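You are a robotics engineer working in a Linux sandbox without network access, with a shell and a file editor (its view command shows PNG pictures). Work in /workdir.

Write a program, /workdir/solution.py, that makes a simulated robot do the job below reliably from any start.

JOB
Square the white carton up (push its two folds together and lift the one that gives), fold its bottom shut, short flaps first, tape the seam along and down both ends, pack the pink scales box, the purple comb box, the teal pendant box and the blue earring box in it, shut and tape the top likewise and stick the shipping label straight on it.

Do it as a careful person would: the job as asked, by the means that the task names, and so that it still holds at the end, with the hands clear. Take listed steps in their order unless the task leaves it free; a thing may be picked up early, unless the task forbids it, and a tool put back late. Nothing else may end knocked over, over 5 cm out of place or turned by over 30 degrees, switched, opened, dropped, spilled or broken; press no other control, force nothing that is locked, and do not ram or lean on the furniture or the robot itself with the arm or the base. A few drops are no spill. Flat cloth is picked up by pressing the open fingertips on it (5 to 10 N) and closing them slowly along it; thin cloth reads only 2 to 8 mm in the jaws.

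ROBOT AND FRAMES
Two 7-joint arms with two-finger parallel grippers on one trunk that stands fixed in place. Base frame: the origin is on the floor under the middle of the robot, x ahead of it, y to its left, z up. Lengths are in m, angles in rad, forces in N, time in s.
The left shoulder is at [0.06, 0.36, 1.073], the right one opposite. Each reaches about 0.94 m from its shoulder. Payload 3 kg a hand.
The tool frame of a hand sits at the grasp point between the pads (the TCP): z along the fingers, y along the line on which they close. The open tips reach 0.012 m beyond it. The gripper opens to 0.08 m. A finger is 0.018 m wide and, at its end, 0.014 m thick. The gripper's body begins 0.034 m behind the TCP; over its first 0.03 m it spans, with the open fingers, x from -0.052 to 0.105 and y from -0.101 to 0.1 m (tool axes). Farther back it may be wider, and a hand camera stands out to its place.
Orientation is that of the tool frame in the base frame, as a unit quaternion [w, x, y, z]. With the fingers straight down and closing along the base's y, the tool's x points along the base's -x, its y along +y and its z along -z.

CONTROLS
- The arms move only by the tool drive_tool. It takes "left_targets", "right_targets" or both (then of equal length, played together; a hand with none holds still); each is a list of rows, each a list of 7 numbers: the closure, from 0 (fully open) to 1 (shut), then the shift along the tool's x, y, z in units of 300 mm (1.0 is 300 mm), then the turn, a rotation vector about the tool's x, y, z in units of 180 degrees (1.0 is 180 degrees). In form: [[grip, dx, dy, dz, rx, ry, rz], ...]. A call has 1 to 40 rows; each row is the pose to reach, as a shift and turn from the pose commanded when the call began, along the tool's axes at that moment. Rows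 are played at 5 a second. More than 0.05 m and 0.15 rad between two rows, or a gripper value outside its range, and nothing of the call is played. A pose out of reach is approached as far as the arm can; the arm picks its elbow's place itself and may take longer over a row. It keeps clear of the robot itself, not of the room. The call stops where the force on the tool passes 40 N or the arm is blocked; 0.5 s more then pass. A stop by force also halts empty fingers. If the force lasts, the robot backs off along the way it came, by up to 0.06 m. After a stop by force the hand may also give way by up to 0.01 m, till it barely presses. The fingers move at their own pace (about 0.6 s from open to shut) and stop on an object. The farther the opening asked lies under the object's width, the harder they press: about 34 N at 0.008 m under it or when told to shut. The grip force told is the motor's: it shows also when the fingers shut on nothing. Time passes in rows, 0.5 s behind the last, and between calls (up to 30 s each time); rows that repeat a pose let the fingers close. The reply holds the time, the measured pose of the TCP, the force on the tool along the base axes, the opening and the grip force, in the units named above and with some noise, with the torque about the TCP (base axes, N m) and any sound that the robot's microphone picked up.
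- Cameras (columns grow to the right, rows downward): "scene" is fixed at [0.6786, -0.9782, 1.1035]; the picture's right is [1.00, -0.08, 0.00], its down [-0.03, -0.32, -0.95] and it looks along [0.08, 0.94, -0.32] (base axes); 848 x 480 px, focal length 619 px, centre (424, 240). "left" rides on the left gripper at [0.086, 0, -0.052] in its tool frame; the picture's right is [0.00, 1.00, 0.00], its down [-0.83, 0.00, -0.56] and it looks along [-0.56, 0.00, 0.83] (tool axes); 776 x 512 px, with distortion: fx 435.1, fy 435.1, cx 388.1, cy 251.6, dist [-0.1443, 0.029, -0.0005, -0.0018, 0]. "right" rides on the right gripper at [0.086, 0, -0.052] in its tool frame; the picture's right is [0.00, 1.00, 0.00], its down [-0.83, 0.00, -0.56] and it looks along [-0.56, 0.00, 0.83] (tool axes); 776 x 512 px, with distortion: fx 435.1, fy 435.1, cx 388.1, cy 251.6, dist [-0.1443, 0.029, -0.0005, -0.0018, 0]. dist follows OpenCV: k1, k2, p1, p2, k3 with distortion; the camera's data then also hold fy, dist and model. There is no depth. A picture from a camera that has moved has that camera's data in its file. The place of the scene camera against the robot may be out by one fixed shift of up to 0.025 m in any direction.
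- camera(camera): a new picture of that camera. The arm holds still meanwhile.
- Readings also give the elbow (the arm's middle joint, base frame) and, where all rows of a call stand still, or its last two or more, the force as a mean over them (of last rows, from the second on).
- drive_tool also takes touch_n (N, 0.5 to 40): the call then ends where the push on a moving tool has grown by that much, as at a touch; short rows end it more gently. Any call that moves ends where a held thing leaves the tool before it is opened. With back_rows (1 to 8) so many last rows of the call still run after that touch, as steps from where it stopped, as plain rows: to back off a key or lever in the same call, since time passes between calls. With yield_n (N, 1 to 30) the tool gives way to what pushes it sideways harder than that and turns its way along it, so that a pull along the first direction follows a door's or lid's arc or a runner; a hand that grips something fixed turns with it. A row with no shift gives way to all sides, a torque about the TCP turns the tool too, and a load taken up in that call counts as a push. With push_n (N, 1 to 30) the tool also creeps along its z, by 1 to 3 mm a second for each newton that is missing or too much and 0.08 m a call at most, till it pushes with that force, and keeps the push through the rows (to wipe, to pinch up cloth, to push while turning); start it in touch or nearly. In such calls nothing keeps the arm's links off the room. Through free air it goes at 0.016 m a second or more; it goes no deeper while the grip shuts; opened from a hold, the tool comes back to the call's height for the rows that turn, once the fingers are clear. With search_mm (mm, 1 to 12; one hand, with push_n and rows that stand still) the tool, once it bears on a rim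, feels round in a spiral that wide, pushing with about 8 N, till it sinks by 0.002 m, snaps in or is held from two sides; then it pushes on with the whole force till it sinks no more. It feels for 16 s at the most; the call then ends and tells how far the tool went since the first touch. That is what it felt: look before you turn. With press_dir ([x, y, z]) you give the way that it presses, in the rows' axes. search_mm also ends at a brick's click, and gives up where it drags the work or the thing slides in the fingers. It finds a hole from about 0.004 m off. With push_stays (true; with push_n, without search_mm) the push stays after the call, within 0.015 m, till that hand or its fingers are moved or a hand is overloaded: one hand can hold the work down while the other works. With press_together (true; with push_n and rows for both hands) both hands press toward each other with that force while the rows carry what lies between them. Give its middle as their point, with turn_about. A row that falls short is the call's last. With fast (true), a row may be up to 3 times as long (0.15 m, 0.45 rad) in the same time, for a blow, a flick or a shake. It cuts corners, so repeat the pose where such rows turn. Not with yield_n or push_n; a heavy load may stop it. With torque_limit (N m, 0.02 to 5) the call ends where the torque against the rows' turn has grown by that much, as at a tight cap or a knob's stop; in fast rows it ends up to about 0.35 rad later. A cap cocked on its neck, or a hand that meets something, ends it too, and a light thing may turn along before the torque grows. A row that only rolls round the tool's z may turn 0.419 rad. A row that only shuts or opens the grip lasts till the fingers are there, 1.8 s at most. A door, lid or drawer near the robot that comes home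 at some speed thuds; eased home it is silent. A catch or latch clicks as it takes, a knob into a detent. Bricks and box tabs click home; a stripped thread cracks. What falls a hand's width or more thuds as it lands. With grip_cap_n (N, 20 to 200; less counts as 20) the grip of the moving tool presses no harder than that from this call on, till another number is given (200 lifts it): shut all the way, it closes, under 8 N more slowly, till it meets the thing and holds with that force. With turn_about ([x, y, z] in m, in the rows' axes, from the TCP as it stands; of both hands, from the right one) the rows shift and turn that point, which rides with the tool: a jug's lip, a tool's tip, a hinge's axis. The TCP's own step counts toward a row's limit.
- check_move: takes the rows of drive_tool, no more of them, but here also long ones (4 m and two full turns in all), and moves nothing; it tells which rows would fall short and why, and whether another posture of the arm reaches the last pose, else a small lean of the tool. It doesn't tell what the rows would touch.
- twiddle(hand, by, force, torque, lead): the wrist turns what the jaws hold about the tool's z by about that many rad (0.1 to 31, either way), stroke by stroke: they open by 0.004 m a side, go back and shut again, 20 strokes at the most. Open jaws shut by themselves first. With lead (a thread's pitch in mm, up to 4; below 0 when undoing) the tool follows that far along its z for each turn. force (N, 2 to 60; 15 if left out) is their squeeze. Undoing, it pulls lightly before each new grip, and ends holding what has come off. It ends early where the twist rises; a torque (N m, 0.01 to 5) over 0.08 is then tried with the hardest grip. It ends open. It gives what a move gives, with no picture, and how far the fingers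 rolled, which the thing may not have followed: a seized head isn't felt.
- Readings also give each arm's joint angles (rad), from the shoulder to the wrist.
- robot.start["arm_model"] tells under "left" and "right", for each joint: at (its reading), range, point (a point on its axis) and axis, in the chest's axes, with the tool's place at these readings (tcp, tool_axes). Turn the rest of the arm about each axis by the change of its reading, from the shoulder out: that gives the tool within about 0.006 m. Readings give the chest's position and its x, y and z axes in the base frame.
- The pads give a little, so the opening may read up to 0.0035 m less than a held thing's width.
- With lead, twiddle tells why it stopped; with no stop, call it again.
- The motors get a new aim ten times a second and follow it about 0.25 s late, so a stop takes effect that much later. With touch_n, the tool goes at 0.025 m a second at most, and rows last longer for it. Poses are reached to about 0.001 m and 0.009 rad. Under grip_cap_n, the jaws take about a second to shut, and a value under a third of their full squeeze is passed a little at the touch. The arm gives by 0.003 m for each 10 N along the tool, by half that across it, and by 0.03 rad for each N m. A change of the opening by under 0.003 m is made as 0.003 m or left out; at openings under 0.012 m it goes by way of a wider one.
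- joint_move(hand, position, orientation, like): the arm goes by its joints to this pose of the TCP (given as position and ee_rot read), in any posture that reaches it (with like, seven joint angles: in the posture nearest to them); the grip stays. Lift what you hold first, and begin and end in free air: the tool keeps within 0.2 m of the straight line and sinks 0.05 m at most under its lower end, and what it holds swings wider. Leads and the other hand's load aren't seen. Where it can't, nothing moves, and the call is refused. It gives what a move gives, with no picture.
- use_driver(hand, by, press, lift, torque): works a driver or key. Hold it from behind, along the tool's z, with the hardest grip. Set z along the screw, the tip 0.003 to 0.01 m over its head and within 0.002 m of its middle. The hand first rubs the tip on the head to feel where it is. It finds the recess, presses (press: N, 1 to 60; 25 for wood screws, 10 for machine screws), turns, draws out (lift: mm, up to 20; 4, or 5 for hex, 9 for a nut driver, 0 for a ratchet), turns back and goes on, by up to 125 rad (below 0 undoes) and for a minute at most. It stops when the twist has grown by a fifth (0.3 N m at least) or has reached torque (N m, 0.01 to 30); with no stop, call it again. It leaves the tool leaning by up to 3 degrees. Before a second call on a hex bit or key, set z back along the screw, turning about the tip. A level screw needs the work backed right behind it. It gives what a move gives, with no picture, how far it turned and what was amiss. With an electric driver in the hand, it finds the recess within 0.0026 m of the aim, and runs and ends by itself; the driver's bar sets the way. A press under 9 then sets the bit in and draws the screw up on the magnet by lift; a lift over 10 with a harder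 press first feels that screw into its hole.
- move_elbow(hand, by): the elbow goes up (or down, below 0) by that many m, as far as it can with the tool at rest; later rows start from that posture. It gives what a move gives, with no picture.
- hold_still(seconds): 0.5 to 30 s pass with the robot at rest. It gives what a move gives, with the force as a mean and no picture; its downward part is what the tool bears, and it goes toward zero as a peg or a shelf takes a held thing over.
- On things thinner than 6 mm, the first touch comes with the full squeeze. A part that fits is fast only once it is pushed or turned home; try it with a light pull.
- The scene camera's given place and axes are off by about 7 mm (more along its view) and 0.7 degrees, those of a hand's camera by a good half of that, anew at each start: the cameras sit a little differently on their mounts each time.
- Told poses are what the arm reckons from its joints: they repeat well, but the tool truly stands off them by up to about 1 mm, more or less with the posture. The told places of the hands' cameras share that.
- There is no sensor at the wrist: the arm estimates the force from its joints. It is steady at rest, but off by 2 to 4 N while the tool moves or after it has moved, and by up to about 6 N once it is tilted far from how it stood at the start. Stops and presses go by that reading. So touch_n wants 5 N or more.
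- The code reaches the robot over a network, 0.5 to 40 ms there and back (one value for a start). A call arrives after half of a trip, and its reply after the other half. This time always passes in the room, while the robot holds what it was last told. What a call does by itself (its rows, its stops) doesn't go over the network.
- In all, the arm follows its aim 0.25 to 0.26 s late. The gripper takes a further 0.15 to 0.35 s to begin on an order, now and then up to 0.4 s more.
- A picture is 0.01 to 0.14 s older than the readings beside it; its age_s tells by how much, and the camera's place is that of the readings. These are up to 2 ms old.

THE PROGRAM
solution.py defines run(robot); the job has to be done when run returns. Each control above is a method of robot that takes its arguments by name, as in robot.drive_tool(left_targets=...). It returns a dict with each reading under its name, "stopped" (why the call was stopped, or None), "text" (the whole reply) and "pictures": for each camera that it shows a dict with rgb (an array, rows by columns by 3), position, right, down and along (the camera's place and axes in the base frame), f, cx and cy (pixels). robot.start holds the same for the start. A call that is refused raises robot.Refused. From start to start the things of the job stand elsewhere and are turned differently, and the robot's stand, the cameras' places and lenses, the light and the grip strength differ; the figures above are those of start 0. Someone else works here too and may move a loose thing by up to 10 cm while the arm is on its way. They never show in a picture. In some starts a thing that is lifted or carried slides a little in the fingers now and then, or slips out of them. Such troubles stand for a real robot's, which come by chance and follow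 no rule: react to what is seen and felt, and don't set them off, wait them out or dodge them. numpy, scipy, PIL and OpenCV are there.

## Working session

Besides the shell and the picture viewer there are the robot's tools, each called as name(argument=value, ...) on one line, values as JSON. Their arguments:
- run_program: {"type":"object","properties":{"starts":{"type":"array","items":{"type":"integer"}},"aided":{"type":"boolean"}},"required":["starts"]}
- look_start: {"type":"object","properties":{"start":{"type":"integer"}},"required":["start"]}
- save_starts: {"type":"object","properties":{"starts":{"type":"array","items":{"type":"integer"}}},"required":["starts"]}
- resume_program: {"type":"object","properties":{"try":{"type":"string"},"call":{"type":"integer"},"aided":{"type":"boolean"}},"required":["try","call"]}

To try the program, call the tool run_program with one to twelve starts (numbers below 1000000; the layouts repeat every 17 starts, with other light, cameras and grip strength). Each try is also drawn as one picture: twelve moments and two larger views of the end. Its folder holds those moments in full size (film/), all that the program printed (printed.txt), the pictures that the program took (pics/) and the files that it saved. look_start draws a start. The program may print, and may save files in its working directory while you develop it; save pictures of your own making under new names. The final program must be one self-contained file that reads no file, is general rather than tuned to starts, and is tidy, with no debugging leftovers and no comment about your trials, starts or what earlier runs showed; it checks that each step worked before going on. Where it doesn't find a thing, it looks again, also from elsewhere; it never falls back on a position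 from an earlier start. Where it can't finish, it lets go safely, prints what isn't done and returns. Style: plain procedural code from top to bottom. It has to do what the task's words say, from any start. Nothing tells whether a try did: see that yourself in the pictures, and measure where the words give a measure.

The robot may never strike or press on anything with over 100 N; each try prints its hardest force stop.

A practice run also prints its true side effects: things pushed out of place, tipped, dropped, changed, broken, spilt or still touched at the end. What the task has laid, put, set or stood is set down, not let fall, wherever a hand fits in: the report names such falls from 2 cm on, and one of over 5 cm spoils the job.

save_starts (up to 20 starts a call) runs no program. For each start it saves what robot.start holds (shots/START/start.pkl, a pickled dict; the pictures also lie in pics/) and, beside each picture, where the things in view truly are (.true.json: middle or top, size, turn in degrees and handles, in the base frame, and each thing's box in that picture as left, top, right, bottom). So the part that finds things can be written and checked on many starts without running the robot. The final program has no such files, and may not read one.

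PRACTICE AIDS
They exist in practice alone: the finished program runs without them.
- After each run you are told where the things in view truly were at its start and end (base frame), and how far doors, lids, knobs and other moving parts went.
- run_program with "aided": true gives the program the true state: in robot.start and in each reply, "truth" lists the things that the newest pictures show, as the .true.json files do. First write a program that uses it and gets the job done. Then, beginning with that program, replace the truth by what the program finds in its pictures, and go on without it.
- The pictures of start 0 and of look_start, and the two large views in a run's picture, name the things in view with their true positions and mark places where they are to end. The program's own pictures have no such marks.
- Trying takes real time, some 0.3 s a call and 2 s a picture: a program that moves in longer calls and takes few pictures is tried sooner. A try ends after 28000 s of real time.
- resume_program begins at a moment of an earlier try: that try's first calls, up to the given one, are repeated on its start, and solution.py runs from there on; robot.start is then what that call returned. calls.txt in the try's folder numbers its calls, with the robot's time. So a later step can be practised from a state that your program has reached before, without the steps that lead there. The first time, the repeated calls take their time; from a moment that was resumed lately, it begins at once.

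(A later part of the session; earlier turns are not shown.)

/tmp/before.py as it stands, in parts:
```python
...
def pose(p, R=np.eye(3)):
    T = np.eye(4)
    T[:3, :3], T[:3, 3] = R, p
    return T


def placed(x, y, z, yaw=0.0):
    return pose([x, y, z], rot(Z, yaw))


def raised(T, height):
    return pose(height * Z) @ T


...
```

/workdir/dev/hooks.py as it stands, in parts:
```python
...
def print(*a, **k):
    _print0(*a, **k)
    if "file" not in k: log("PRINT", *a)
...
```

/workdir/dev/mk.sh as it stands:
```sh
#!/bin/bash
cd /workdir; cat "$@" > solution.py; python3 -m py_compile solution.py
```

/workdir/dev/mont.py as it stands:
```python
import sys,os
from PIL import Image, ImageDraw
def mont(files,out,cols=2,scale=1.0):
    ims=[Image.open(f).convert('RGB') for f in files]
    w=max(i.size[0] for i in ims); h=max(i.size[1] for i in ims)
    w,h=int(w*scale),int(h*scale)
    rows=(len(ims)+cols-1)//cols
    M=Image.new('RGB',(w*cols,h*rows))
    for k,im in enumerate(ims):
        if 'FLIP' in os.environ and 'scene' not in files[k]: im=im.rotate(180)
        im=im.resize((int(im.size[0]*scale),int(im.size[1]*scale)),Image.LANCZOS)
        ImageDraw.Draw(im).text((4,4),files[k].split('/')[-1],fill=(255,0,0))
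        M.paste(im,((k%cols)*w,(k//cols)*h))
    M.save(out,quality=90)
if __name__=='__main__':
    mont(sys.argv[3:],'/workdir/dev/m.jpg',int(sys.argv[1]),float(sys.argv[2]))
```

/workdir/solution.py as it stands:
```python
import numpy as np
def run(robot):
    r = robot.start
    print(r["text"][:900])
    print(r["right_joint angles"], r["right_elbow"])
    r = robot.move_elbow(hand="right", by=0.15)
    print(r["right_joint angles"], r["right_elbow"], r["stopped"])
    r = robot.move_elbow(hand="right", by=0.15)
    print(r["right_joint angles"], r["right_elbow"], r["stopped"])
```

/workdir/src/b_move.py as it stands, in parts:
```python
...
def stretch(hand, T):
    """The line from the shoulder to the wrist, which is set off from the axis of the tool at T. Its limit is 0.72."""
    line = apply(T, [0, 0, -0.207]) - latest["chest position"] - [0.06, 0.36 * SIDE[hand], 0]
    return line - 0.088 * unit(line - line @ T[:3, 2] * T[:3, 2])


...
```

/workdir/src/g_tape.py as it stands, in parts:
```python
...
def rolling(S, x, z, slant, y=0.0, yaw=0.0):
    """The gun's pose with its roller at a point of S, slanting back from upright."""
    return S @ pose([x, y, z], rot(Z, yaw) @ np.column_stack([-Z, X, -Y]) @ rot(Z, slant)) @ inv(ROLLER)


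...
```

resume_program(try="110_start77", call=188)

```text
start 77: the program ran to its end; ended at 395 s after 2 calls; force stops 0; side effects: parcel back bottom is still touched; parcel front bottom is still touched; parcel gun is still touched; picture: runs/112_start77/film.png
truly, at the start (base frame, m): white carton middle [0.725, -0.065, 0.742], turned -90.0 degrees; pink scales box middle [0.586, 0.123, 0.756], turned 176.0 degrees; white carton inside top [0.68, -0.065, 0.828], turned -90.0 degrees; purple comb box middle [0.718, 0.169, 0.752], turned 80.0 degrees; teal pendant box middle [0.59, 0.364, 0.754], turned -85.0 degrees; blue earring box middle [0.723, 0.354, 0.755], turned 147.0 degrees; shipping label middle [0.83, 0.17, 0.815], turned -90.0 degrees; white carton back bottom flap middle [0.631, -0.235, 0.752], turned to 0.0 degrees (shut 90.0, open 0.0); white carton front bottom flap middle [0.631, -0.065, 0.742], turned to 0.0 degrees (shut 90.0, open 0.0); white carton left bottom flap middle [0.635, -0.03, 0.749], turned to 0.0 degrees (shut 90.0, open 0.0); white carton right bottom flap middle [0.635, -0.27, 0.745], turned to -0.0 degrees (shut 90.0, open 0.0); white carton back wall middle [0.725, -0.235, 0.752], turned to 178.0 degrees (shut 90.0, open 0.0); white carton left wall middle [0.725, -0.03, 0.749], turned to 2.0 degrees (shut 90.0, open 0.0); white carton right wall middle [0.725, -0.27, 0.745], turned to 2.0 degrees (shut 90.0, open 0.0); white carton back top flap middle [0.819, -0.235, 0.752], turned to 0.0 degrees (shut 90.0, open 0.0); white carton front top flap middle [0.819, -0.065, 0.742], turned to 0.0 degrees (shut 90.0, open 0.0)
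truly, at the end (base frame, m): white carton middle [0.634, -0.055, 0.876], turned -179.0 degrees; pink scales box middle [0.586, 0.123, 0.756], turned 176.0 degrees; white carton inside top [0.636, -0.141, 0.921], turned -179.0 degrees; purple comb box middle [0.718, 0.169, 0.752], turned 80.0 degrees; teal pendant box middle [0.59, 0.364, 0.754], turned -85.0 degrees; blue earring box middle [0.723, 0.354, 0.755], turned 147.0 degrees; shipping label middle [0.83, 0.17, 0.815], turned -90.0 degrees; teal tape gun middle [0.832, -0.26, 1.082], turned -163.0 degrees; white carton back bottom flap middle [0.634, -0.185, 0.928], turned to 89.0 degrees (shut 90.0, open 0.0); white carton front bottom flap middle [0.635, -0.098, 0.928], turned to 89.1 degrees (shut 90.0, open 0.0); white carton right wall middle [0.513, -0.144, 0.876], turned to 88.9 degrees (shut 90.0, open 0.0); white carton back wall middle [0.635, -0.228, 0.876], turned to 91.1 degrees (shut 90.0, open 0.0); white carton left bottom flap middle [0.713, -0.139, 0.92], turned to 93.7 degrees (shut 90.0, open 0.0); white carton right top flap middle [0.513, -0.144, 0.787], turned to 0.0 degrees (shut 90.0, open 0.0); white carton back top flap middle [0.635, -0.228, 0.783], turned to 0.6 degrees (shut 90.0, open 0.0); white carton front top flap middle [0.634, -0.055, 0.783], turned to 0.6 degrees (shut 90.0, open 0.0)
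truly, parts that move: white carton back bottom flap turns from 90 (shut) to 0 (open) degrees: 0 at the start, 0 to 90.3 on the way, 89 at the end; white carton front bottom flap turns from 90 (shut) to 0 (open) degrees: 0 at the start, 0 to 90.3 on the way, 89.1 at the end; white carton left bottom flap turns from 90 (shut) to 0 (open) degrees: 0 at the start, 0 to 161.1 on the way, 93.7 at the end; white carton right bottom flap turns from 90 (shut) to 0 (open) degrees: -0 at the start, -0 to 155 on the way, 90.4 at the end; white carton back wall turns from 90 (shut) to 0 (open) degrees: 178 at the start, 45 to 178 on the way, 91.1 at the end; white carton left wall turns from 90 (shut) to 0 (open) degrees: 2 at the start, 2 to 135 on the way, 91.6 at the end; white carton right wall turns from 90 (shut) to 0 (open) degrees: 2 at the start, 2 to 135 on the way, 88.9 at the end; white carton back top flap turns from 90 (shut) to 0 (open) degrees: 0 at the start, -0.9 to 0.6 on the way, 0.6 at the end
t: 392.7
left_position: [0.5727, -0.1429, 0.9451]
left_ee_rot: [0.216, -0.02, 0.976, 0.003]
left_contact_force: [-3.9, 1.2, 8.7]
left_wrist_torque: [-0.28, -0.22, -0.22]
left_grip_width: 0.064
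left_grip_force: 0.1
left_joint angles: [1.381, 0.639, -0.641, 1.751, 0.037, 0.581, 0.906]
left_elbow: [0.1542, 0.1318, 1.2871]
right_position: [0.8302, -0.2562, 1.1296]
right_ee_rot: [-0.534, 0.608, 0.48, 0.339]
right_contact_force: [-0.4, 0.6, -5.2]
right_wrist_torque: [0.02, 0.06, -0.13]
right_grip_width: 0.022
right_grip_force: 36.1
right_joint angles: [-0.236, 1.196, 0.361, 0.447, 1.023, 1.742, 1.827]
right_elbow: [0.38, -0.407, 1.117]
right hand out of reach, approached as far as the arm can: row 5 (row 5: the arm is stretched; short by 0.02 m and 0.0 rad)
right joints allow a turn about the tool's z of: [0.175, -5.585]
chest position: [-0.0, 0.0001, 1.0731]
chest axes: [[1.0, 0.0, 0.0001], [
[-0.236, 1.196, 0.361, 0.447, 1.023, 1.742, 1.827] [0.38, -0.407, 1.117]
[-0.236, 1.197, 0.363, 0.443, 1.019, 1.744, 1.827] [0.3799, -0.4071, 1.116] None
[-0.236, 1.197, 0.363, 0.443, 1.019, 1.744, 1.827] [0.3799, -0.4071, 1.116] None
```

```bash
cd /workdir && cat > dev/t5.py <<'E'
exec(open('/workdir/dev/vt.py').read())
latest["chest position"]=np.array([0,0,1.073])
S=raised(WORK,TABLE+.136+.0535); S2=raised(WORK,TABLE+.052+.0535)
for nm,S in (('bottom',S),('top',S2)):
  for x,z,sl,tw,pit in ((END+.022,TABLE+.05-S[2,3],4,0,0),(END+.022,-.05,-6,0,0),(END+.008,-.05,-6,-14,0),(END+.008,-.002,-6,-14,0),(END+.008,-.002,-6,-14,5),(END+.008,-.002,-6,-14,-5),(END+.012,.032,4,0,0)):
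    hold=GRIP@pose([0,0,0],rot(Y,pit)); T=rolling(S,x,z,sl)@pose(hold[:3,3],rot(Z,tw)@hold[:3,:3])
    T1=T@pose(.025*X); r=inv(GRIP)@ROLLER; T2=T1@r@placed(0,0,0,10)@inv(r)
    print(nm,round(z,3),sl,tw,pit,T[:3,3].round(3),'stretch %.3f lifted %.3f aside %.3f turned+aside %.3f'%tuple(norm(stretch('right',P)) for P in (T,T1,pose(-.145*Y)@T1,pose(-.145*Y)@T2)))
E
python3 dev/t5.py
```

```text
bottom -0.139 4 0 0 [ 0.813 -0.138  0.976] stretch 0.666 lifted 0.663 aside 0.674 turned+aside 0.637
bottom -0.05 -6 0 0 [ 0.845 -0.138  1.059] stretch 0.699 lifted 0.703 aside 0.714 turned+aside 0.678
bottom -0.05 -6 -14 0 [ 0.831 -0.138  1.059] stretch 0.691 lifted 0.701 aside 0.712 turned+aside 0.680
bottom -0.002 -6 -14 0 [ 0.831 -0.138  1.107] stretch 0.694 lifted 0.704 aside 0.716 turned+aside 0.684
bottom -0.002 -6 -14 5 [ 0.831 -0.138  1.107] stretch 0.686 lifted 0.696 aside 0.708 turned+aside 0.677
bottom -0.002 -6 -14 -5 [ 0.831 -0.138  1.107] stretch 0.701 lifted 0.712 aside 0.724 turned+aside 0.692
bottom 0.032 4 0 0 [ 0.803 -0.138  1.148] stretch 0.660 lifted 0.662 aside 0.673 turned+aside 0.637
top -0.055 4 0 0 [ 0.813 -0.138  0.976] stretch 0.666 lifted 0.663 aside 0.674 turned+aside 0.637
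top -0.05 -6 0 0 [ 0.845 -0.138  0.975] stretch 0.703 lifted 0.704 aside 0.714 turned+aside 0.678
top -0.05 -6 -14 0 [ 0.831 -0.138  0.975] stretch 0.695 lifted 0.702 aside 0.713 turned+aside 0.679
top -0.002 -6 -14 0 [ 0.831 -0.138  1.023] stretch 0.692 lifted 0.700 aside 0.712 turned+aside 0.678
top -0.002 -6 -14 5 [ 0.831 -0.138  1.023] stretch 0.686 lifted 0.694 aside 0.706 turned+aside 0.672
top -0.002 -6 -14 -5 [ 0.831 -0.138  1.023] stretch 0.698 lifted 0.706 aside 0.717 turned+aside 0.684
top 0.032 4 0 0 [ 0.803 -0.138  1.064] stretch 0.653 lifted 0.652 aside 0.664 turned+aside 0.627
```

```bash
cd /workdir && cat src/mk.sh && wc -l src/*.py && cat src/g_tape.py
```

```text
#!/bin/bash
# mk.sh: final build. mk.sh dev [LAST] [extra.py]: with hooks
cd /workdir; cat src/[a-h]_*.py > solution.py
if [ "$1" = dev ]; then cat dev/hooks.py >> solution.py; echo "LAST, SCENE = ${2:-99}, True" >> solution.py; [ -n "$3" ] && cat $3 >> solution.py; fi
python3 -c "import solution" && wc -l solution.py
   89 src/a_geo.py
  139 src/b_move.py
  162 src/c_vis.py
  156 src/d_things.py
  194 src/e_boxes.py
  247 src/f_carton.py
  435 src/g_tape.py
   40 src/h_run.py
 1462 total


# ---------------------------------------------------------------- taping

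GRIP = pose([-0.042, -0.0165, 0], axes(0, -7))  # the right tool in the gun's frame; the camera backs the handle
OVER = pose([0, -0.033, 0], rot(X, 180))  # turns the gun over about its handle
FAR_GRIP = pose([-0.016, 0, 0.005]) @ GRIP  # clear of the plate when that is on top
ROLLER = pose([0.1425, -0.0515, 0])
ROLL = pose([0.0345, 0.0092, 0])
END = 0.1235  # from the carton's middle to an end wall


def ray(view, v):
    """The line of sight through the middle of a picture's row, in the tool's axes."""
    return CAMERA[:3, :3] @ [0, (v - view["cy"]) / view["fy"], 1]


def see_handle():
    """The gripped handle's line as a frame in the tool's, judged by how wide it looks, and where the plate ends."""
    view = look("right")
    patches = cv2.connectedComponents(np.uint8(view["teal"] > 0.5))[1]
    widths = (patches == patches[250, 388]).sum(1)
    if not widths[0] or not patches[250, 388]:
        raise Trouble("the gun has slid in the fingers")
    plate = (view["yellow"][315:, 430:560] < cameras["right"]["yellow"] - 0.7).sum(1) > 5
    tail, front = (ray(view, v) * view["f"] * 0.02 / np.median(widths[v - 10:v + 10]) for v in (160, 330))
    edge = ray(view, 315 + np.argmax([*plate, True]))
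    along = unit(front - tail)
    up = np.cross(along, Y)
    line = pose(CAMERA[:3, 3] + front - (CAMERA[:3, 3] + front) @ along * along, np.column_stack([along, Y, up]))
    return line, (CAMERA[:3, 3] + edge * (front @ up - 0.04) / (edge @ up)) @ along


def see_grasp():
    """The right tool's pose in the held gun's frame. The handle's tail shows once the gun has slid far forward."""
    view = look("right")
    patches = cv2.connectedComponents(np.uint8(view["teal"] > 0.5))[1]
    tail = np.argmax((patches == patches[380, 388]).any(1))
    x, _, z = ray(view, tail)
    return pose((0.064 * x / z - 0.027) * X) @ GRIP if tail else GRIP


def take_gun():
    """Grasps the tape gun by its handle."""
    if "gun" not in things:
        raise Trouble("the tape gun has fallen where the hand cannot take it")
    grip(right=0.05, grip_cap_n=200)
    locate("gun", "right")
    for _ in range(5):
        ahead = min(0.035, 0.88 - things["gun"][0, 3])
        if hover("gun", "right", raised(things["gun"] @ pose(ahead * X) @ GRIP, 0.12), 0.9):
            before = things["gun"]
            if not hover("gun", "right", raised(before @ GRIP, 0.055), 0.82):
                continue
            things["gun"] = before
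            if not move(right=before @ GRIP, step=0.005, rest=2, touch_n=8):
                grip(right=0)
                if abs(width("right") - 0.022) < 0.004:
                    return
                grip(right=0.05)
            locate("gun", "right")
    raise Trouble("the tape gun could not be grasped")


def put_gun_back(home):
    G = home @ see_grasp()
    move(right=[at_height(aims["right"], TABLE + 0.055), raised(G, 0.026)], step=0.02, turn=0.08, rest=2)
    move(right=raised(G, -0.004), step=0.002, touch_n=5)
    grip(right=0.05)
    things["gun"] = home
    move(right=raised(G, 0.2))


def tipped_up(pitch):
    """The gun's pose beside the carton, pitched nose down and just over the table."""
    G = pose([0.76, -0.5 + pitch / 3000, 0], rot(Z, -80 - pitch / 9) @ rot(Y, pitch))
    return raised(G, TABLE + 0.022 - apply(G, cloud(solids["gun"], 1))[:, 2].min())


def rolling(S, x, z, slant, y=0.0, yaw=0.0):
    """The gun's pose with its roller at a point of S, slanting back from upright."""
    return S @ pose([x, y, z], rot(Z, yaw) @ np.column_stack([-Z, X, -Y]) @ rot(Z, slant)) @ inv(ROLLER)


def on_both_flaps(S, z):
    return S @ tips([-0.07, 0, z], axes(0, -25), (0.009, 0, 0.012))


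def hold_flaps(S):
    grip(left=0.064)
    travel(S[2, 3] + 0.13, left=on_both_flaps(S, 0.09))
    move(left=on_both_flaps(S, 0.004), step=0.006)
    move(left=on_both_flaps(S, -0.003), step=0.002, rest=2)


def bring_gun(S):
    """Tips the grasped gun up and takes it behind the carton. Returns the tool's pose in the gun's frame."""
    grasped, plate_before = see_handle()
    move(right=raised(aims["right"], 0.025), step=0.01)
    for way in ([tipped_up(pitch) for pitch in range(0, 91, 10)],
                [rolling(S, END + 0.022, TABLE + 0.05 - S[2, 3], 4, y) for y in (-0.16, 0)]):
        move(right=way @ GRIP, step=0.02, turn=0.09, rest=2)
        line, plate = see_handle()
        if min(plate_before, 0.013) + 0.014 < plate < 0.06 or norm((line - grasped)[:3, 3]) > 0.014:
            raise Trouble("the gun has slid in the fingers")
    return GRIP @ grasped @ inv(line)


def withdraw_gun():
    """Takes the gun off the carton, out to its side and down flat."""
    if aims["right"][1, 3] > -0.35:
        T, roller = aims["right"] @ pose(0.025 * X), inv(GRIP) @ ROLLER
        if T[0, 3] < 0.368:  # the arm cannot fold up any further, so the gun comes upright about its roller
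            T = T @ roller @ placed(0, 0, 0, -15) @ inv(roller)
        move(right=T, step=0.01, turn=0.06)
        move(right=[pose(-0.145 * Y) @ T, tipped_up(90) @ see_grasp()], step=0.03, turn=0.1)
    move(right=[tipped_up(pitch) for pitch in range(80, -1, -10)] @ see_grasp(), step=0.02, turn=0.09)


def lay_tape(S, hold):
    """Rolls tape up the far end, along the seam and down the near end, and cuts it. S: the middle of the shut flaps."""
    def on_left_flap(y, z):
        return S @ tips([0, y, z], axes(-90, -35), (0.009, 0, 0.012))

    def roll(*points, twist=0, step=0.004):
        """Takes the roller through points (x, z, slant), with the hand twisted against the handle."""
        twisted = pose(hold[:3, 3], rot(Z, twist) @ hold[:3, :3])
        yaw = 0.2 * max(twist, 0)  # twisted forward, the jaws turn the roller askew
        move(right=[rolling(S, *point, yaw=yaw) @ twisted for point in points], step=step, turn=0.06, rest=2)
        if abs(force("right")[0] - idle) > 14:
            raise Trouble("the gun catches on the carton")

    def press_top(x, z, slant, free):
        """Lowers the roller till it presses. free is the upward force in free air. Returns its height then."""
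        for z in np.arange(z, -0.004, -0.002):
            roll((x, z, slant))
            if force("right")[2] - free > 4.5:
                return z
        raise Trouble("the gun's roller does not meet the flaps")

    def roll_on_end(end, slant, heights):
        """Rolls along the far (1) or near (-1) end. The handle gives in the jaws, less so the more it is twisted."""
        def push():
            return end * (free - latest["right_wrist_torque"][1]) / (heading(slant) @ [0.19, 0.035])

        free, twist = latest["right_wrist_torque"][1], 0
        for x in end * (END + np.arange(0.016, 0.001, -0.002)):
            roll((x, heights[0], slant))
            if push() > 1.5 or width("right") > held + 0.0004:
                break
        sounds.clear()
        for z in heights:
            for twist in np.arange(twist + 1, max(14, twist + 3), 1.5):
                roll((x, z, slant), twist=-end * twist)
                if push() > 4.5:
                    break
        return x, -end * twist

    idle = force("right")[0]
    roll((END + 0.022, -0.05, -6), step=0.02)
    settle("right")
    held = width("right")
    x, _ = roll_on_end(1, -6, np.linspace(-0.05, -0.002, 5))
    if "rip" not in sounds:
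        raise Trouble("the tape does not take on the carton's end")
    roll((x + 0.004, 0, -6), (x + 0.004, 0.032, 4), (x - 0.026, 0.032, 15))
    free, z = force("right")[2], 0.008
    crept = press_top(x - 0.026, 0.028, 15, free) - z  # how far the gun has crept out of the jaws
    hold = pose(-crept * X) @ hold
    roll((0.07, z, 20))
    if width("right") > held + 0.001:
        raise Trouble("the gun's roller hangs on the carton's edge")
    if crept > 0.009:  # the gun stands balanced on its roller, and is taken closer again
        grip(right=0.028)
        hold = pose(crept * X) @ hold
        roll((0.07, z + 0.002, 20))
        grip(right=0)

    move(left=[on_both_flaps(S, 0.02), pose([0, 0.16, 0.03]) @ on_both_flaps(S, 0.02)], step=0.02)
    grip(left=0.08)
    move(left=[on_left_flap(0.12, 0.06), on_left_flap(0.062, 0.01)])
    move(left=on_left_flap(0.062, -0.008), step=0.002, rest=2)
    for x, slant in ((0, 35), (-0.06, 42)):
        z = press_top(x, z, slant, free)
    roll((0.003 - END, z, 48))

    roll((-0.003 - END, 0.008, 52), (-0.012 - END, 0.006, 52), (-0.02 - END, 0, 52), (-0.021 - END, -0.016, 57))
    x, twist = roll_on_end(-1, 58, np.linspace(-0.016, -0.06, 5))
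    sounds.clear()
    for slant in (45, 40, 36, 32, 28):
        roll((x, -0.06, slant), twist=twist, step=0.008)
        if "snap" in sounds:
            break


def seam_taped(S):
    """Looks from both ends whether tape runs all along the seam and down the ends."""
    views = []
    for hand, end, yaw in (("left", -1, 0), ("right", 1, 150)):
        travel(S[2, 3] + 0.15, **{hand: S @ pose([0.12 * end, 0, 0.11], axes(yaw))})
        views.append(look(hand))
        park(hand)
    seam = apply(S, cloud([([-0.11, -0.006, 0], [0.11, 0.006, 0])]))
    laps = [apply(S, cloud([([end * END, -0.006, -0.04], [end * END, 0.006, -0.01])])) for end in (-1, 1)]
    tape = [np.fmax(*(sample(view, "brown", seam) for view in views)), *map(sample, views, ["brown"] * 2, laps)]
    return all(np.mean(part > 0.3) > 0.7 for part in tape)


def on_roll(pitch):
    """The pose of the gun that stands on its roll, pitched nose down, from the middle of the roll."""
    return pose([0, 0, 0], rot(Y, pitch) @ rot(X, -90)) @ inv(ROLL)


def find_fallen_gun():
    """Looks from three places for the gun, which may lie on either side or stand on its roll. Returns its pose."""
    views = []
    for x, y in ((0.52, -0.55), (0.55, -0.28), (0.72, -0.3)):
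        travel(1.08, right=pose([x, y, 1.08], axes()))
        views.append(look("right"))
    hub, handle = models["gun"]
    roll = drum("brown", *ROLL[:2, 3], 0.053, -0.025, 0.025)
    plate = prism("white", [(-0.036, -0.03), (0.144, -0.062), (0.066, 0.026), (-0.036, 0.026)], -0.029, -0.028)
    ways = [(np.eye(4), [hub, handle]), (pose(-0.002 * Z, rot(Y, -4) @ rot(X, 180)), [handle, plate]),
            *((raised(on_roll(pitch), 0.024), [handle, roll]) for pitch in (-20, 10, 30, 50))]
    fits = []
    for A, parts in ways:
        model = [(colour, apply(A, points), a @ A[:3, :3].T, b @ A[:3, :3].T) for colour, points, a, b in parts]
        T, fit = search(views, model, np.array([0.78, -0.38, TABLE + 0.029]), 0.3, np.arange(-180, 180, 9), 0.008)
        fits.append((T @ A, fit))
    G, fit = best_of(fits)
    if fit < 0.4:
        raise Trouble("the tape gun is not to be seen")
    return G


def room_for(poses, opening, blocks=()):
    """How much room the right hand has at these poses by the gun. The carton's flaps may stand up."""
    if not all(reachable("right", T) and -100 < np.degrees(to_numbers(T)[5]) < 150 for T in poses):
        return -1
    blocks = [*blocks, *others("gun"), (raised(things["carton"], 0.06), *solids["carton"][0])]
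    return min(gap(hand_points(T, opening), blocks) for T in poses)


def roomiest(paths, opening, blocks=()):
    """The first of the right hand's paths with ample room, else the one with the most. Goes to above its start."""
    path, room = best_of((path, min(room_for(path, opening, blocks), 0.025)) for path in paths)
    if room < 0.004:
        raise Trouble("the hand cannot get at the tape gun")
    grip(right=opening)
    travel(1.04, right=raised(path[0], 0.06))
    return path


def ways_out(G):
    """Ways for the roll of the gun at G into the open, where the nose is turned ahead as far as may be."""
    (x, y, z), yaw = (G @ ROLL)[:3, 3], yaw_of(G)
    for turn in (90, 45, 0):
        yield [placed(x, y, z, yaw), placed(x, -0.5, z, yaw),
               *(placed(0.74, -0.5, z, yaw - share * np.clip(yaw, -turn, turn)) for share in (0, 0.5, 1))]


def slide_gun_out(G):
    """Slides the gun, which lies at G, into the open with two fingertips on its roll."""
    spots = [tips(0.026 * Z, axes(turn, lean), (-0.009 * np.sign(lean), 0, 0.012))
             for lean in (0, -20, 20) for turn in range(0, 360, 15)]
    path = roomiest([[T @ spot for T in way] for way in ways_out(G) for spot in spots], 0.05)
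    if move(right=raised(path[0], -0.012), step=0.003, touch_n=5):
        height = aims["right"][2, 3] - 0.005
        move(right=[at_height(T, height) for T in path], step=0.008, turn=0.06, rest=1)


def lay_gun_flat(G):
    """Tips the gun, which stands on its roll at G, onto its plate.

    It is slid into the open by the roll's faces first. Where the hand cannot take these, it is pushed over on the spot.
    """
    middle, edge = placed(*(G @ ROLL)[:3, 3], yaw_of(G)), pose([0, -0.027, -0.053])
    ends = [(G, *solids["gun"][part]) for part in (0, 3)]
    tipping = [edge @ pose(0.003 * Z, rot(X, angle)) @ inv(edge) for angle in (15, 30, 45)]
    grasps = [tips([0, 0, 0], axes(turn, lean), 0.028 * Z) for lean in (0, -20, 20, -40, 40) for turn in (0, 180)]
    grasps = [grasp for grasp in grasps if gap(hand_points(middle @ grasp, 0.06), ends) > 0.008]
    try:
        path = roomiest([np.array([*way, *way[-1] @ tipping]) @ T for way in ways_out(G) for T in grasps], 0.08)
    except Trouble:
        arc = ((0.062, 0.024), (0.041, 0.024), (0.021, 0.042), (0, 0.053), (-0.03, 0.058))  # level, it would only slide
        path = roomiest([[middle @ tips([x, y, z], axes(turn, lean)) for y, z in arc] for lean in (0, -20, 20)
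                         for x in (0, -0.015, 0.015) for turn in range(0, 360, 10)], 0, ends)
    opening = jaws["right"]
    if not move(right=path[0], step=0.005, touch_n=8):
        grip(right=0)
        move(right=path, step=0.004, turn=0.06, rest=5, touch_n=20)
        grip(right=opening)
        move(right=aims["right"] @ pose(-0.07 * Z), step=0.005)


def stand_gun_up(G):
    """Takes the gun, which lies at G with its plate up, by the handle and stands it on its roll."""
    if not move(right=roomiest([[G @ OVER @ FAR_GRIP]], 0.05), step=0.005, touch_n=8):
        grip(right=0)
        standing = placed(0.74, -0.5, TABLE + 0.053, -50) @ on_roll(45) @ OVER @ FAR_GRIP
        way = [tipped_up(pitch) @ FAR_GRIP for pitch in range(0, 91, 10)]
        move(right=[raised(aims["right"], 0.025), *way, raised(standing, 0.03)], step=0.02, turn=0.09, rest=2)
        move(right=raised(standing, -0.01), step=0.003, touch_n=6)
        grip(right=0.05)
        move(right=aims["right"] @ pose(-0.07 * Z), step=0.01)


def free_gun():
    """Gets the fallen gun to lie so that the hand can take it. False if it cannot."""
    for _ in range(8):
        try:
            park("right")
            grip(right=0.08)
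            G = find_fallen_gun()
            if abs(G[2, 2]) < 0.5:
                lay_gun_flat(G)
            elif room_for([G @ GRIP if G[2, 2] > 0 else G @ OVER @ FAR_GRIP], 0.05) < 0.015:
                slide_gun_out(G)
            elif G[2, 2] < 0:
                stand_gun_up(G)
            else:
                things["gun"] = G
                return True
        except Trouble as trouble:
            print(f"The tape gun is not free yet, because {trouble}.")
    return False


def return_gun(home):
    """Lays the gun where it belongs. Where it has slipped from the fingers, finds it and takes it up again."""
    for _ in range(6):
        try:
            grip(right=0)
            if width("right") < 0.015:
                grip(right=0.05)
                park("left")
                if not free_gun():
                    print("The tape gun is left where it fell.")
                    things.pop("gun", None)
                    return park("right")
                take_gun()
            if aims["right"][2, 2] > -0.9:
                withdraw_gun()
            return put_gun_back(home)
        except Trouble as trouble:
            print(f"The tape gun is not back yet, because {trouble}.")
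    raise Trouble("the tape gun could not be laid back")


def tape_seam(stage):
    shape_carton(stage, things["carton"])
    S, home = raised(true_up(stage), 0.0535), None
    for _ in range(8):
        hold_flaps(S)
        take_gun()
        home = things["gun"] if home is None else home
        try:
            lay_tape(S, bring_gun(S))
        except Trouble as trouble:
            print(f"Laying the gun down, because {trouble}.")
        return_gun(home)
        park("left")
        S = raised(true_up(stage), 0.0535)
        if seam_taped(S):
            return
    raise Trouble("the seam could not be taped")


# ---------------------------------------------------------------- the label

def pinching(L, ahead, z, pitch):
    """The left tool's pose with the jaws one above the other, pointing along L's x and pitch degrees down."""
    return L @ tips([ahead, 0, z], rot(Y, pitch - 90) @ axes(-90))


def peel_label():
    """Pinches the end of the label that overhangs the feeder and lifts the label off."""
    for _ in range(5):
        grip(left=0.04, grip_cap_n=200)
        locate("label", "left")
        if not hover("label", "left", things["label"] @ pose([-0.05, 0, 0.09], axes(0, -25)), 0.93):
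            continue
        E = things["label"] @ pose(-0.057 * X)
        travel(0.93, left=pinching(E, -0.04, 0.12, 45))
        move(left=pinching(E, -0.015, 0.03, 45), rest=1)
        move(left=pinching(E, 0.016, 0, 45), step=0.004, rest=2, touch_n=8)
        grip(left=0.02)
        move(left=pinching(E, 0.021, 0.017, 45), step=0.004, rest=2)
        grip(left=0)
        peeling = ((0.025, 0.035), (0.033, 0.06), (0.033, 0.14))
        move(left=[pinching(E, *point, 45) for point in peeling], step=0.008, rest=2)
        if np.nanmean(sample(look("left"), "paper", apply(E, cloud([([0.04, -0.03, 0], [0.07, 0.03, 0])])))) < 0.4:
            return
    raise Trouble("the label does not come off the feeder")


def label_stuck(L):
    """Looks from above for the label's print at L."""
    travel(1.0, left=L @ pose([-0.03, 0, 0.12], axes()))
    light = sample(look("left"), "light", apply(L, cloud([([-0.055, -0.03, 0], [0.055, 0.03, 0])], 0.001)))
    return np.mean(light < np.nanmedian(light) - 0.3) > 0.03


def stick_label():
    shape_carton("shut", things["carton"])
    L = locate_carton() @ pose([0, 0.0435, 0.0535])

    def thumb(x, y, z):
        return L @ tips([x, y, z], axes(-90, 55), (-0.009, 0, 0.012))

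    peel_label()
    move(left=pinching(L, 0.012, 0.11, 55), step=0.02, rest=3)
    settle("left")
    laying = ((0.012, 0.087), (0.005, 0.075), (-0.006, 0.06), (-0.018, 0.045), (-0.027, 0.03), (-0.031, 0.02))
    move(left=[pinching(L, *point, 55) for point in laying], step=0.005, rest=2)
    grip(right=0.05)
    move(right=thumb(0.07, -0.15, 0.1))
    move(right=thumb(0.07, -0.005, 0.02), step=0.02, rest=2)
    move(right=thumb(0.07, -0.005, -0.005), step=0.003, rest=2)
    grip(left=0.012)
    leaving = ((-0.04, 0.018), (-0.06, 0.018), (-0.07, 0.02), (-0.09, 0.06))
    move(left=[pinching(L, *point, 55) for point in leaving], step=0.003)
    move(left=pose([0, 0.25, 0.08]) @ aims["left"])
    move(right=thumb(0.07, -0.005, 0.02), step=0.01)
    grip(right=0.024)
    for x in (0.019, -0.019):
        move(right=thumb(x, -0.005, 0.02), step=0.01)
        move(right=thumb(x, -0.005, -0.005), step=0.003, rest=3)
        move(right=thumb(x, -0.005, 0.02), step=0.01)
    move(right=thumb(0, -0.25, 0.12))
    park("right")
    stuck = label_stuck(L)
    park("left")
    if not stuck:
        raise Trouble("the label is not on the carton")
```

```bash
cd /workdir && cat src/h_run.py && cat src/a_geo.py && cat dev/fin.sh
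```

```text
# ---------------------------------------------------------------- the job

STEPS = [("find the things", survey),
         ("square the carton up", square_up),
         ("fold the bottom shut", lambda: fold_flaps("standing")),
         ("tape the bottom", lambda: tape_seam("bottom up")),
         ("turn the carton over", turn_over),
         ("pack the boxes", pack_boxes),
         ("fold the top shut", lambda: fold_flaps("open")),
         ("tape the top", lambda: tape_seam("shut")),
         ("stick the label on", stick_label)]


def let_go():
    """Sets down what a hand still holds, and lifts both hands clear."""
    for hand in HANDS:
        try:
            if jaws[hand] == 0 and width(hand) > 0.01:
                move(**{hand: at_height(aims[hand], TABLE + 0.02)}, step=0.005, touch_n=6)
                grip(**{hand: width(hand) + 0.015})
            move(**{hand: aims[hand] @ pose(-0.04 * Z)}, step=0.01)
            park(hand)
        except Trouble as trouble:
            print(f"The {hand} hand is not clear, because {trouble}.")


def run(robot):
    latest.update(robot.start, robot=robot)
    for hand in HANDS:
        aims[hand], jaws[hand] = tool(hand), 0.08
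    for number, (_, step) in enumerate(STEPS):
        try:
            step()
        except Exception as trouble:  # whatever went wrong, the hands are to end clear
            let_go()
            print(f"Stopped because {trouble}. Not done: {', '.join(name for name, _ in STEPS[number:])}.")
            return
    print("The carton is packed, taped and labelled.")
"""Squares a flat carton up, shuts and tapes its bottom, packs four boxes, shuts and tapes its top and labels it.

Lengths are in m and forces in N; angles are in degrees unless said otherwise. Poses are 4 x 4 matrices.
"""
import cv2
import numpy as np
from scipy.ndimage import map_coordinates
from scipy.optimize import minimize
from scipy.spatial.transform import Rotation

X, Y, Z = np.eye(3)
inv = np.linalg.inv
norm = np.linalg.norm


class Trouble(Exception):
    """A step did not go as it should."""


class Slipped(Trouble):
    """What a hand held has left its fingers."""


# ---------------------------------------------------------------- geometry

def unit(v):
    return np.asarray(v, float) / norm(v)


def rot(axis, degrees):
    return Rotation.from_rotvec(unit(axis) * np.radians(degrees)).as_matrix()


def pose(p, R=np.eye(3)):
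    T = np.eye(4)
    T[:3, :3], T[:3, 3] = R, p
    return T


def placed(x, y, z, yaw=0.0):
    return pose([x, y, z], rot(Z, yaw))


def raised(T, height):
    return pose(height * Z) @ T


def at_height(T, height):
    return raised(T, height - T[2, 3])


def yaw_of(T):
    return np.degrees(np.arctan2(T[1, 0], T[0, 0]))


def apply(T, points):
    return np.asarray(points, float) @ T[:3, :3].T + T[:3, 3]


def between(A, B, share):
    turn = Rotation.from_matrix(A[:3, :3].T @ B[:3, :3]).as_rotvec()
    return pose(A[:3, 3] + share * (B[:3, 3] - A[:3, 3]), A[:3, :3] @ Rotation.from_rotvec(share * turn).as_matrix())


def close(A, B, distance, angle):
    turn = Rotation.from_matrix(A[:3, :3].T @ B[:3, :3]).magnitude()
    return norm(A[:3, 3] - B[:3, 3]) < distance and np.degrees(turn) < angle


def axes(yaw=0.0, lean=0.0):
    """Tool axes: fingers down and camera toward the robot, turned by yaw, the fingers leant to the camera's side."""
    return rot(Z, yaw) @ rot(Y, 180 + lean)


def tips(point, R, spot=(0, 0, 0.012)):
    """The tool pose with axes R that puts a spot of the fingers (in tool axes) on a point."""
    return pose(np.asarray(point) - R @ spot, R)


def to_numbers(T):
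    """A tool pose as place, tilt from straight down and yaw (rad). Straight lines in these never wind the wrist up."""
    tilt = np.cross(-Z, T[:3, 2])
    tilt *= np.arccos(np.clip(-T[2, 2], -1, 1)) / max(norm(tilt), 1e-9)
    yaw = np.radians(yaw_of(Rotation.from_rotvec(-tilt).as_matrix() @ T[:3, :3] @ axes()))
    return np.r_[T[:3, 3], tilt[:2], (yaw + 3.6) % (2 * np.pi) - 3.6]


def to_pose(numbers):
    return pose(numbers[:3], Rotation.from_rotvec([*numbers[3:5], 0]).as_matrix() @ axes(np.degrees(numbers[5])))
#!/bin/bash
# fin.sh RUN: for each start: top-seam near/far views and the label view
fs=()
for d in /workdir/runs/$1_*; do l=($(ls $d/pics/*.png)); n=${#l[@]}; fs+=(${l[n-8]} ${l[n-7]} ${l[n-1]}); done
python3 /workdir/dev/mont.py ${2:-3} ${3:-0.55} "${fs[@]}"
```

```bash
cd /workdir && cat src/b_move.py && cat dev/sub.py && cat dev/hooks.py
```

```text
# ---------------------------------------------------------------- moving

HANDS = ("left", "right")
SIDE = {"left": 1, "right": -1}
ELBOW_IN = [0.95, 0.75, -1.05, 1.9, 1.4, 1.6, 1.2]  # the left arm's joint angles (rad) with the elbow turned inward
ELBOW_UP = [-0.2, 0, 0, 2.1, 0, 1, -0.2]  # the right arm's at rest
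latest = {}  # the robot, and the newest of its readings
aims = {}  # the pose last asked of each hand
jaws = {}  # the opening last asked of each hand
sounds = []  # what the microphone has picked up


def ask(control, **arguments):
    try:
        latest.update(getattr(latest["robot"], control)(**arguments))
    except latest["robot"].Refused as refusal:
        raise Trouble(f"the robot refused a move: {refusal}") from None
    for line in latest["text"].splitlines():
        if line.startswith("heard"):
            sounds.extend(line.replace(",", " ").split()[1:])


def tool(hand):
    w, x, y, z = latest[hand + "_ee_rot"]
    return pose(latest[hand + "_position"], Rotation.from_quat([x, y, z, w]).as_matrix())


def force(hand):
    return np.array(latest[hand + "_contact_force"])


def width(hand):
    return latest[hand + "_grip_width"]


def row(hand, T):
    change = inv(aims[hand]) @ T
    turn = Rotation.from_matrix(change[:3, :3]).as_rotvec()
    return np.r_[1 - jaws[hand] / 0.08, change[:3, 3] / 0.3, turn / np.pi].tolist()


def drive(paths, **options):
    """Plays one list of poses for each hand. Returns True if it ended at a touch that was asked for."""
    for first in range(0, max(map(len, paths.values())), 40):
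        part = {hand: path[first:first + 40] for hand, path in paths.items()}
        ask("drive_tool", **{hand + "_targets": [row(hand, T) for T in path] for hand, path in part.items()}, **options)
        stop, short = latest["stopped"], "out of reach" in latest["text"]
        for hand, path in part.items():
            aims[hand] = tool(hand) if stop or short else path[-1]
        if stop and "as much as was asked" in latest["text"]:
            return True
        if stop and "left the tool" in stop:
            raise Slipped("a held thing slipped out of the fingers")
        if stop or (short and not all(close(aims[hand], path[-1], 0.015, 4) for hand, path in part.items())):
            raise Trouble(f"the arm stopped: {stop or 'a pose is out of reach'}")
    return False


def move(left=None, right=None, step=0.04, turn=0.13, rest=0, **options):
    """Takes the hands through a pose or a list of poses, by at most step (m) and turn (rad) a row."""
    goals = {hand: [to_numbers(T) for T in [aims[hand], *np.reshape(goal, (-1, 4, 4))]]
             for hand, goal in zip(HANDS, (left, right)) if goal is not None}
    paths = {hand: [] for hand in goals}
    for k in range(1, max(map(len, goals.values()))):
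        legs = {hand: (way[min(k, len(way)) - 1], way[min(k, len(way) - 1)]) for hand, way in goals.items()}
        rows = max(max(norm((b - a)[:3]) / step, (norm((b - a)[3:5]) + abs(b - a)[5]) / turn) for a, b in legs.values())
        for hand, (a, b) in legs.items():
            paths[hand] += [to_pose(q) for q in np.linspace(a, b, int(rows + 1.999) + (rows < 0.001))[1:]]
    return drive({hand: path + path[-1:] * rest for hand, path in paths.items()}, **options)


def move_both(pairs, **options):
    return move([pair[0] for pair in pairs], [pair[1] for pair in pairs], **options)


def grip(left=None, right=None, **options):
    openings = {hand: opening for hand, opening in zip(HANDS, (left, right)) if opening is not None}
    jaws.update(openings)
    drive({hand: [aims[hand]] for hand in openings}, **options)


def settle(hand):
    """In free air, takes out what the arm's aim has drifted by at stops."""
    goal = aims[hand]
    if not close(goal, tool(hand), 0.0012, 0.6):
        aims[hand] = tool(hand)
        move(**{hand: goal}, rest=1)


def change_posture(hand, T, like):
    """Takes a hand through free air to T, with the arm's joints near some angles."""
    x, y, z, w = Rotation.from_matrix(T[:3, :3]).as_quat()
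    for _ in range(4):
        try:
            ask("joint_move", hand=hand, position=T[:3, 3].tolist(), orientation=[w, x, y, z], like=like)
            aims[hand] = tool(hand)
            return
        except Trouble:  # there is no way from here, so part of it is gone by the tool
            move(**{hand: between(aims[hand], T, 0.3)})


def tuck_elbow(goal):
    """Takes the left hand high above a goal in a posture that keeps the elbow inward, off the room's wall."""
    if latest["left_elbow"][1] > 0.3 or not close(aims["left"], goal, 0.25, 45):
        move(left=at_height(aims["left"], max(1.08, aims["left"][2, 3])))
        change_posture("left", at_height(goal, 1.08), ELBOW_IN)


def stretch(hand, T):
    """The line from the shoulder to the wrist, which is set off from the axis of the tool at T. Its limit is 0.72."""
    line = apply(T, [0, 0, -0.207]) - latest["chest position"] - [0.06, 0.36 * SIDE[hand], 0]
    return line - 0.088 * unit(line - line @ T[:3, 2] * T[:3, 2])


def reachable(hand, T):
    return norm(stretch(hand, T)) < 0.709


def overhead(hand, T, height):
    """The pose above T at a height, drawn in where the arm is too short for it."""
    T = at_height(T, max(height, T[2, 3]))
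    return pose(min(0.712 - norm(stretch(hand, T)), 0) * unit(stretch(hand, T))) @ T


def travel(height, **goals):
    """Takes hands up to a height, across and down to their goals in free air."""
    move(**{hand: [overhead(hand, aims[hand], height), overhead(hand, goal, height), goal]
            for hand, goal in goals.items()}, rest=1)
    for hand in goals:
        settle(hand)


def park(hand):
    """Lifts a hand clear of everything and takes it to its own side."""
    travel(1.08, **{hand: pose([0.58, 0.35 * SIDE[hand] - 0.13, 1.08], axes())})
    if hand == "right" and abs(latest["right_joint angles"][0]) > 1:  # the shoulder has wound up
        change_posture(hand, aims[hand], ELBOW_UP)
def sub(f,a,b,n=1):
    f='/workdir/src/'+[x for x in __import__('os').listdir('/workdir/src') if x.startswith(f+'_')][0] if len(f)==1 else f
    s=open(f).read(); assert s.count(a)>=1,(f,a); assert n==0 or s.count(a)==n,(f,a,s.count(a)); open(f,'w').write(s.replace(a,b))


# ======================= development hooks =======================
import sys, json, pickle, glob, time, traceback
LOG = open("log.txt", "w"); CK = open("ck.pkl", "wb"); D = {"n": 0, "calls": 0, "T": {}, "last": {}}
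NAMES = {"pink": "pink scales box", "purple": "purple comb box", "teal": "teal pendant box", "blue": "blue earring box", "gun": "teal tape gun", "label": "shipping label"}
def log(*a): print(*a, file=LOG, flush=True)
def where():
    f = sys._getframe(2); out = []
    while f and f.f_code.co_name != "run":
        if f.f_code.co_name not in ("ask", "drive", "move", "move_both", "<listcomp>", "<lambda>", "<dictcomp>", "<genexpr>", "_ask", "_see", "_look", "_wrapped"): out.append(f)
        f = f.f_back
    return "/".join(g.f_code.co_name for g in out[:2][::-1]) + ":%d" % (out[0].f_lineno if out else 0)
def carton_text(T):
    c = T.get("white carton")
    return "" if not c else "C%s y%s t%s %s" % (c["centre"], c["yaw"], c["tilt"], " ".join("%s=%d" % ("".join(w[0].upper() if w == "back" else w[0] for w in k.split()[2:4]), round(t["now"])) for k, t in sorted(T.items()) if "now" in t and abs(t["now"]) > 1.5 and k.split()[2:4] not in (["back", "wall"], ["right", "wall"])))
def truth_changes():
    T = D["T"] = {t["name"]: t for t in latest.get("truth") or []}; out = []
    now = {"carton": carton_text(T), **{k: "%s%s y%s t%s" % (k, T[n]["centre"], T[n]["yaw"], T[n]["tilt"]) for k, n in NAMES.items() if n in T}}
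    for k, s in now.items():
        if s and D["last"].get(k) != s: out.append(s); D["last"][k] = s
    return "; ".join(out).replace(", ", " ").replace(" 0.", " .").replace("[0.", "[.").replace("-0.", "-.")
_ask0, _see0, _look0 = ask, see, look
def _ask(control, **a):
    D["calls"] += 1
    try: _ask0(control, **a)
    except Trouble as e: log("REFUSED", where(), e); raise
    ch = truth_changes()
    if control != "camera":
        hs = [h for h in HANDS if h + "_targets" in a] or HANDS
        extra = [l[:140] for l in latest["text"].split("\n") if not l.startswith(("left_", "right_", "chest", "t:", "truth", "left joints", "right joints")) and l.strip()]
        extra = ["TOUCH" if "as much as was asked" in l else l for l in extra]
        log("%d t%.0f %s" % (D["calls"], latest["t"], where()), *["%s%s F%s T%.2f w%.1f e%.0f,%.0f" % (h[0], np.round(np.array(latest[h + "_position"]) * 1000).astype(int).tolist(), np.round(force(h)).astype(int).tolist(), latest[h + "_wrist_torque"][1], width(h) * 1000, latest[h + "_elbow"][1] * 100, latest[h + "_elbow"][2] * 100) for h in hs], *extra)
    if ch: log("     =", ch)
def _see(name, views, radius=0.13):
    t0 = time.process_time(); ok = _see0(name, views, radius); T = things[name]; t = D["T"].get(NAMES.get(name)); err = ""
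    if t: err = "err %s %.0f" % (np.round((T[:3, 3] - t["centre"]) * 1000).astype(int), (yaw_of(T) - t["yaw"] + 45) % 90 - 45)
    log("   see", name, ok, "%.2f" % D.get("fit", 0), T[:2, 3].round(4), "%.1f" % yaw_of(T), err, "%.1fs" % (time.process_time() - t0))
    return ok
_search0 = search
def search(*a):
    r = _search0(*a); D["fit"] = r[1]; return r
def snap(cam, tag=""):
    ask("camera", camera=cam); keep(cam, tag)
def keep(cam, tag):
    D["n"] += 1; p = latest["pictures"][cam]; nm = "v%03d_%s_%s" % (D["n"], cam, tag)
    cv2.imwrite(nm + ".png", p["rgb"][..., ::-1])
    json.dump({**{k: np.asarray(v).tolist() for k, v in p.items() if k != "rgb"}, "truth": latest.get("truth"), "hands": {h: tool(h).tolist() for h in HANDS}, "opening": width(cam) if cam in HANDS else 0, "things": {k: v.tolist() for k, v in things.items()}, "camera": {k: np.asarray(v).tolist() for k, v in cameras.get(cam, {}).items()}}, open(nm + ".json", "w"))
    log("   pic", nm)
def _look(hand):
    v = _look0(hand); keep(hand, where().split("/")[-1].split(":")[0]); return v
_refine0 = refine
def refine(views, model, *a):
    r = _refine0(views, model, *a)
    if sys._getframe(1).f_code.co_name == "<genexpr>": log("   fit %.2f" % r[1], r[0][:2, 3].round(4), "%.1f" % yaw_of(r[0]))
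    return r
_print0 = print
def print(*a, **k):
    _print0(*a, **k)
    if "file" not in k: log("PRINT", *a)
_lc0 = locate_carton
def locate_carton(*a):
    K = _lc0(*a); T = D["T"]; log("   carton seen", K[:2, 3].round(4), "%.1f" % yaw_of(K)); return K
_sh0 = see_handle
def see_handle():
    r = _sh0(); g = D["T"].get("teal tape gun"); log("   handle", (r[0][:3, 3] * 1000).round(), r[0][2, 0].round(3), "plate %.0f" % (r[1] * 1000), g and (apply(inv(tool("right")), g["centre"]) * 1000).round()); return r
ask, see, look = _ask, _see, _look
STATE = ("aims", "jaws", "things", "cameras", "models", "solids")
def run(robot):
    latest.update(robot.start, robot=robot); first = 0; t0 = time.time()
    for hand in HANDS: aims[hand], jaws[hand] = tool(hand), 0.08
    if latest["t"] > 0:
        best = None
        for f in sorted(glob.glob("/workdir/runs/%s/ck.pkl" % globals().get("FROM", "*"))):
            with open(f, "rb") as fh:
                while True:
                    try: e = pickle.load(fh)
                    except Exception: break
                    if abs(e["t"] - latest["t"]) < 20 and np.abs(np.array(e["at"]) - [latest[h + "_position"] for h in HANDS]).max() < 0.002 and (best is None or abs(e["t"] - latest["t"]) <= abs(best["t"] - latest["t"])): best = e
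        first = best["step"]; D["calls"] = best["calls"]
        for k in STATE:
            if k in best: globals()[k].update(best[k])
    for number, (name, step) in list(enumerate(STEPS))[first:LAST]:
        pickle.dump({"step": number, "t": latest["t"], "calls": D["calls"], "at": [latest[h + "_position"] for h in HANDS], **{k: globals()[k] for k in STATE}}, CK); CK.flush()
        log("#### STEP %d %s at call %d t%.0f real %.0f" % (number, name, D["calls"], latest["t"], time.time() - t0))
        try:
            if number and SCENE: snap("scene", "step%d" % number)
            step()
        except Trouble as trouble:
            log("TROUBLE", trouble, [(f.name, f.lineno) for f in traceback.extract_tb(trouble.__traceback__)][1:]); log([latest[h + "_joint angles"] for h in HANDS], [latest[h + "_elbow"] for h in HANDS]); print("TROUBLE", name, trouble)
            snap("scene", "trouble"); snap("left", "trouble"); snap("right", "trouble"); return
    snap("scene", "end"); log("DONE real %.0f" % (time.time() - t0))
_ff0 = find_fallen_gun
def find_fallen_gun():
    G = _ff0(); g = D["T"].get("teal tape gun"); log("FOUND", G[:3, 3].round(3), "yaw %.0f pitch %.0f up %.0f" % (yaw_of(G), -np.degrees(np.arcsin(G[2, 0])), G[2, 2]), g and (g["centre"], g["yaw"])); return G
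_park0 = park
def park(hand):
    _park0(hand)
    if hand == "right": log("   joints", np.round(latest["right_joint angles"], 2))
```

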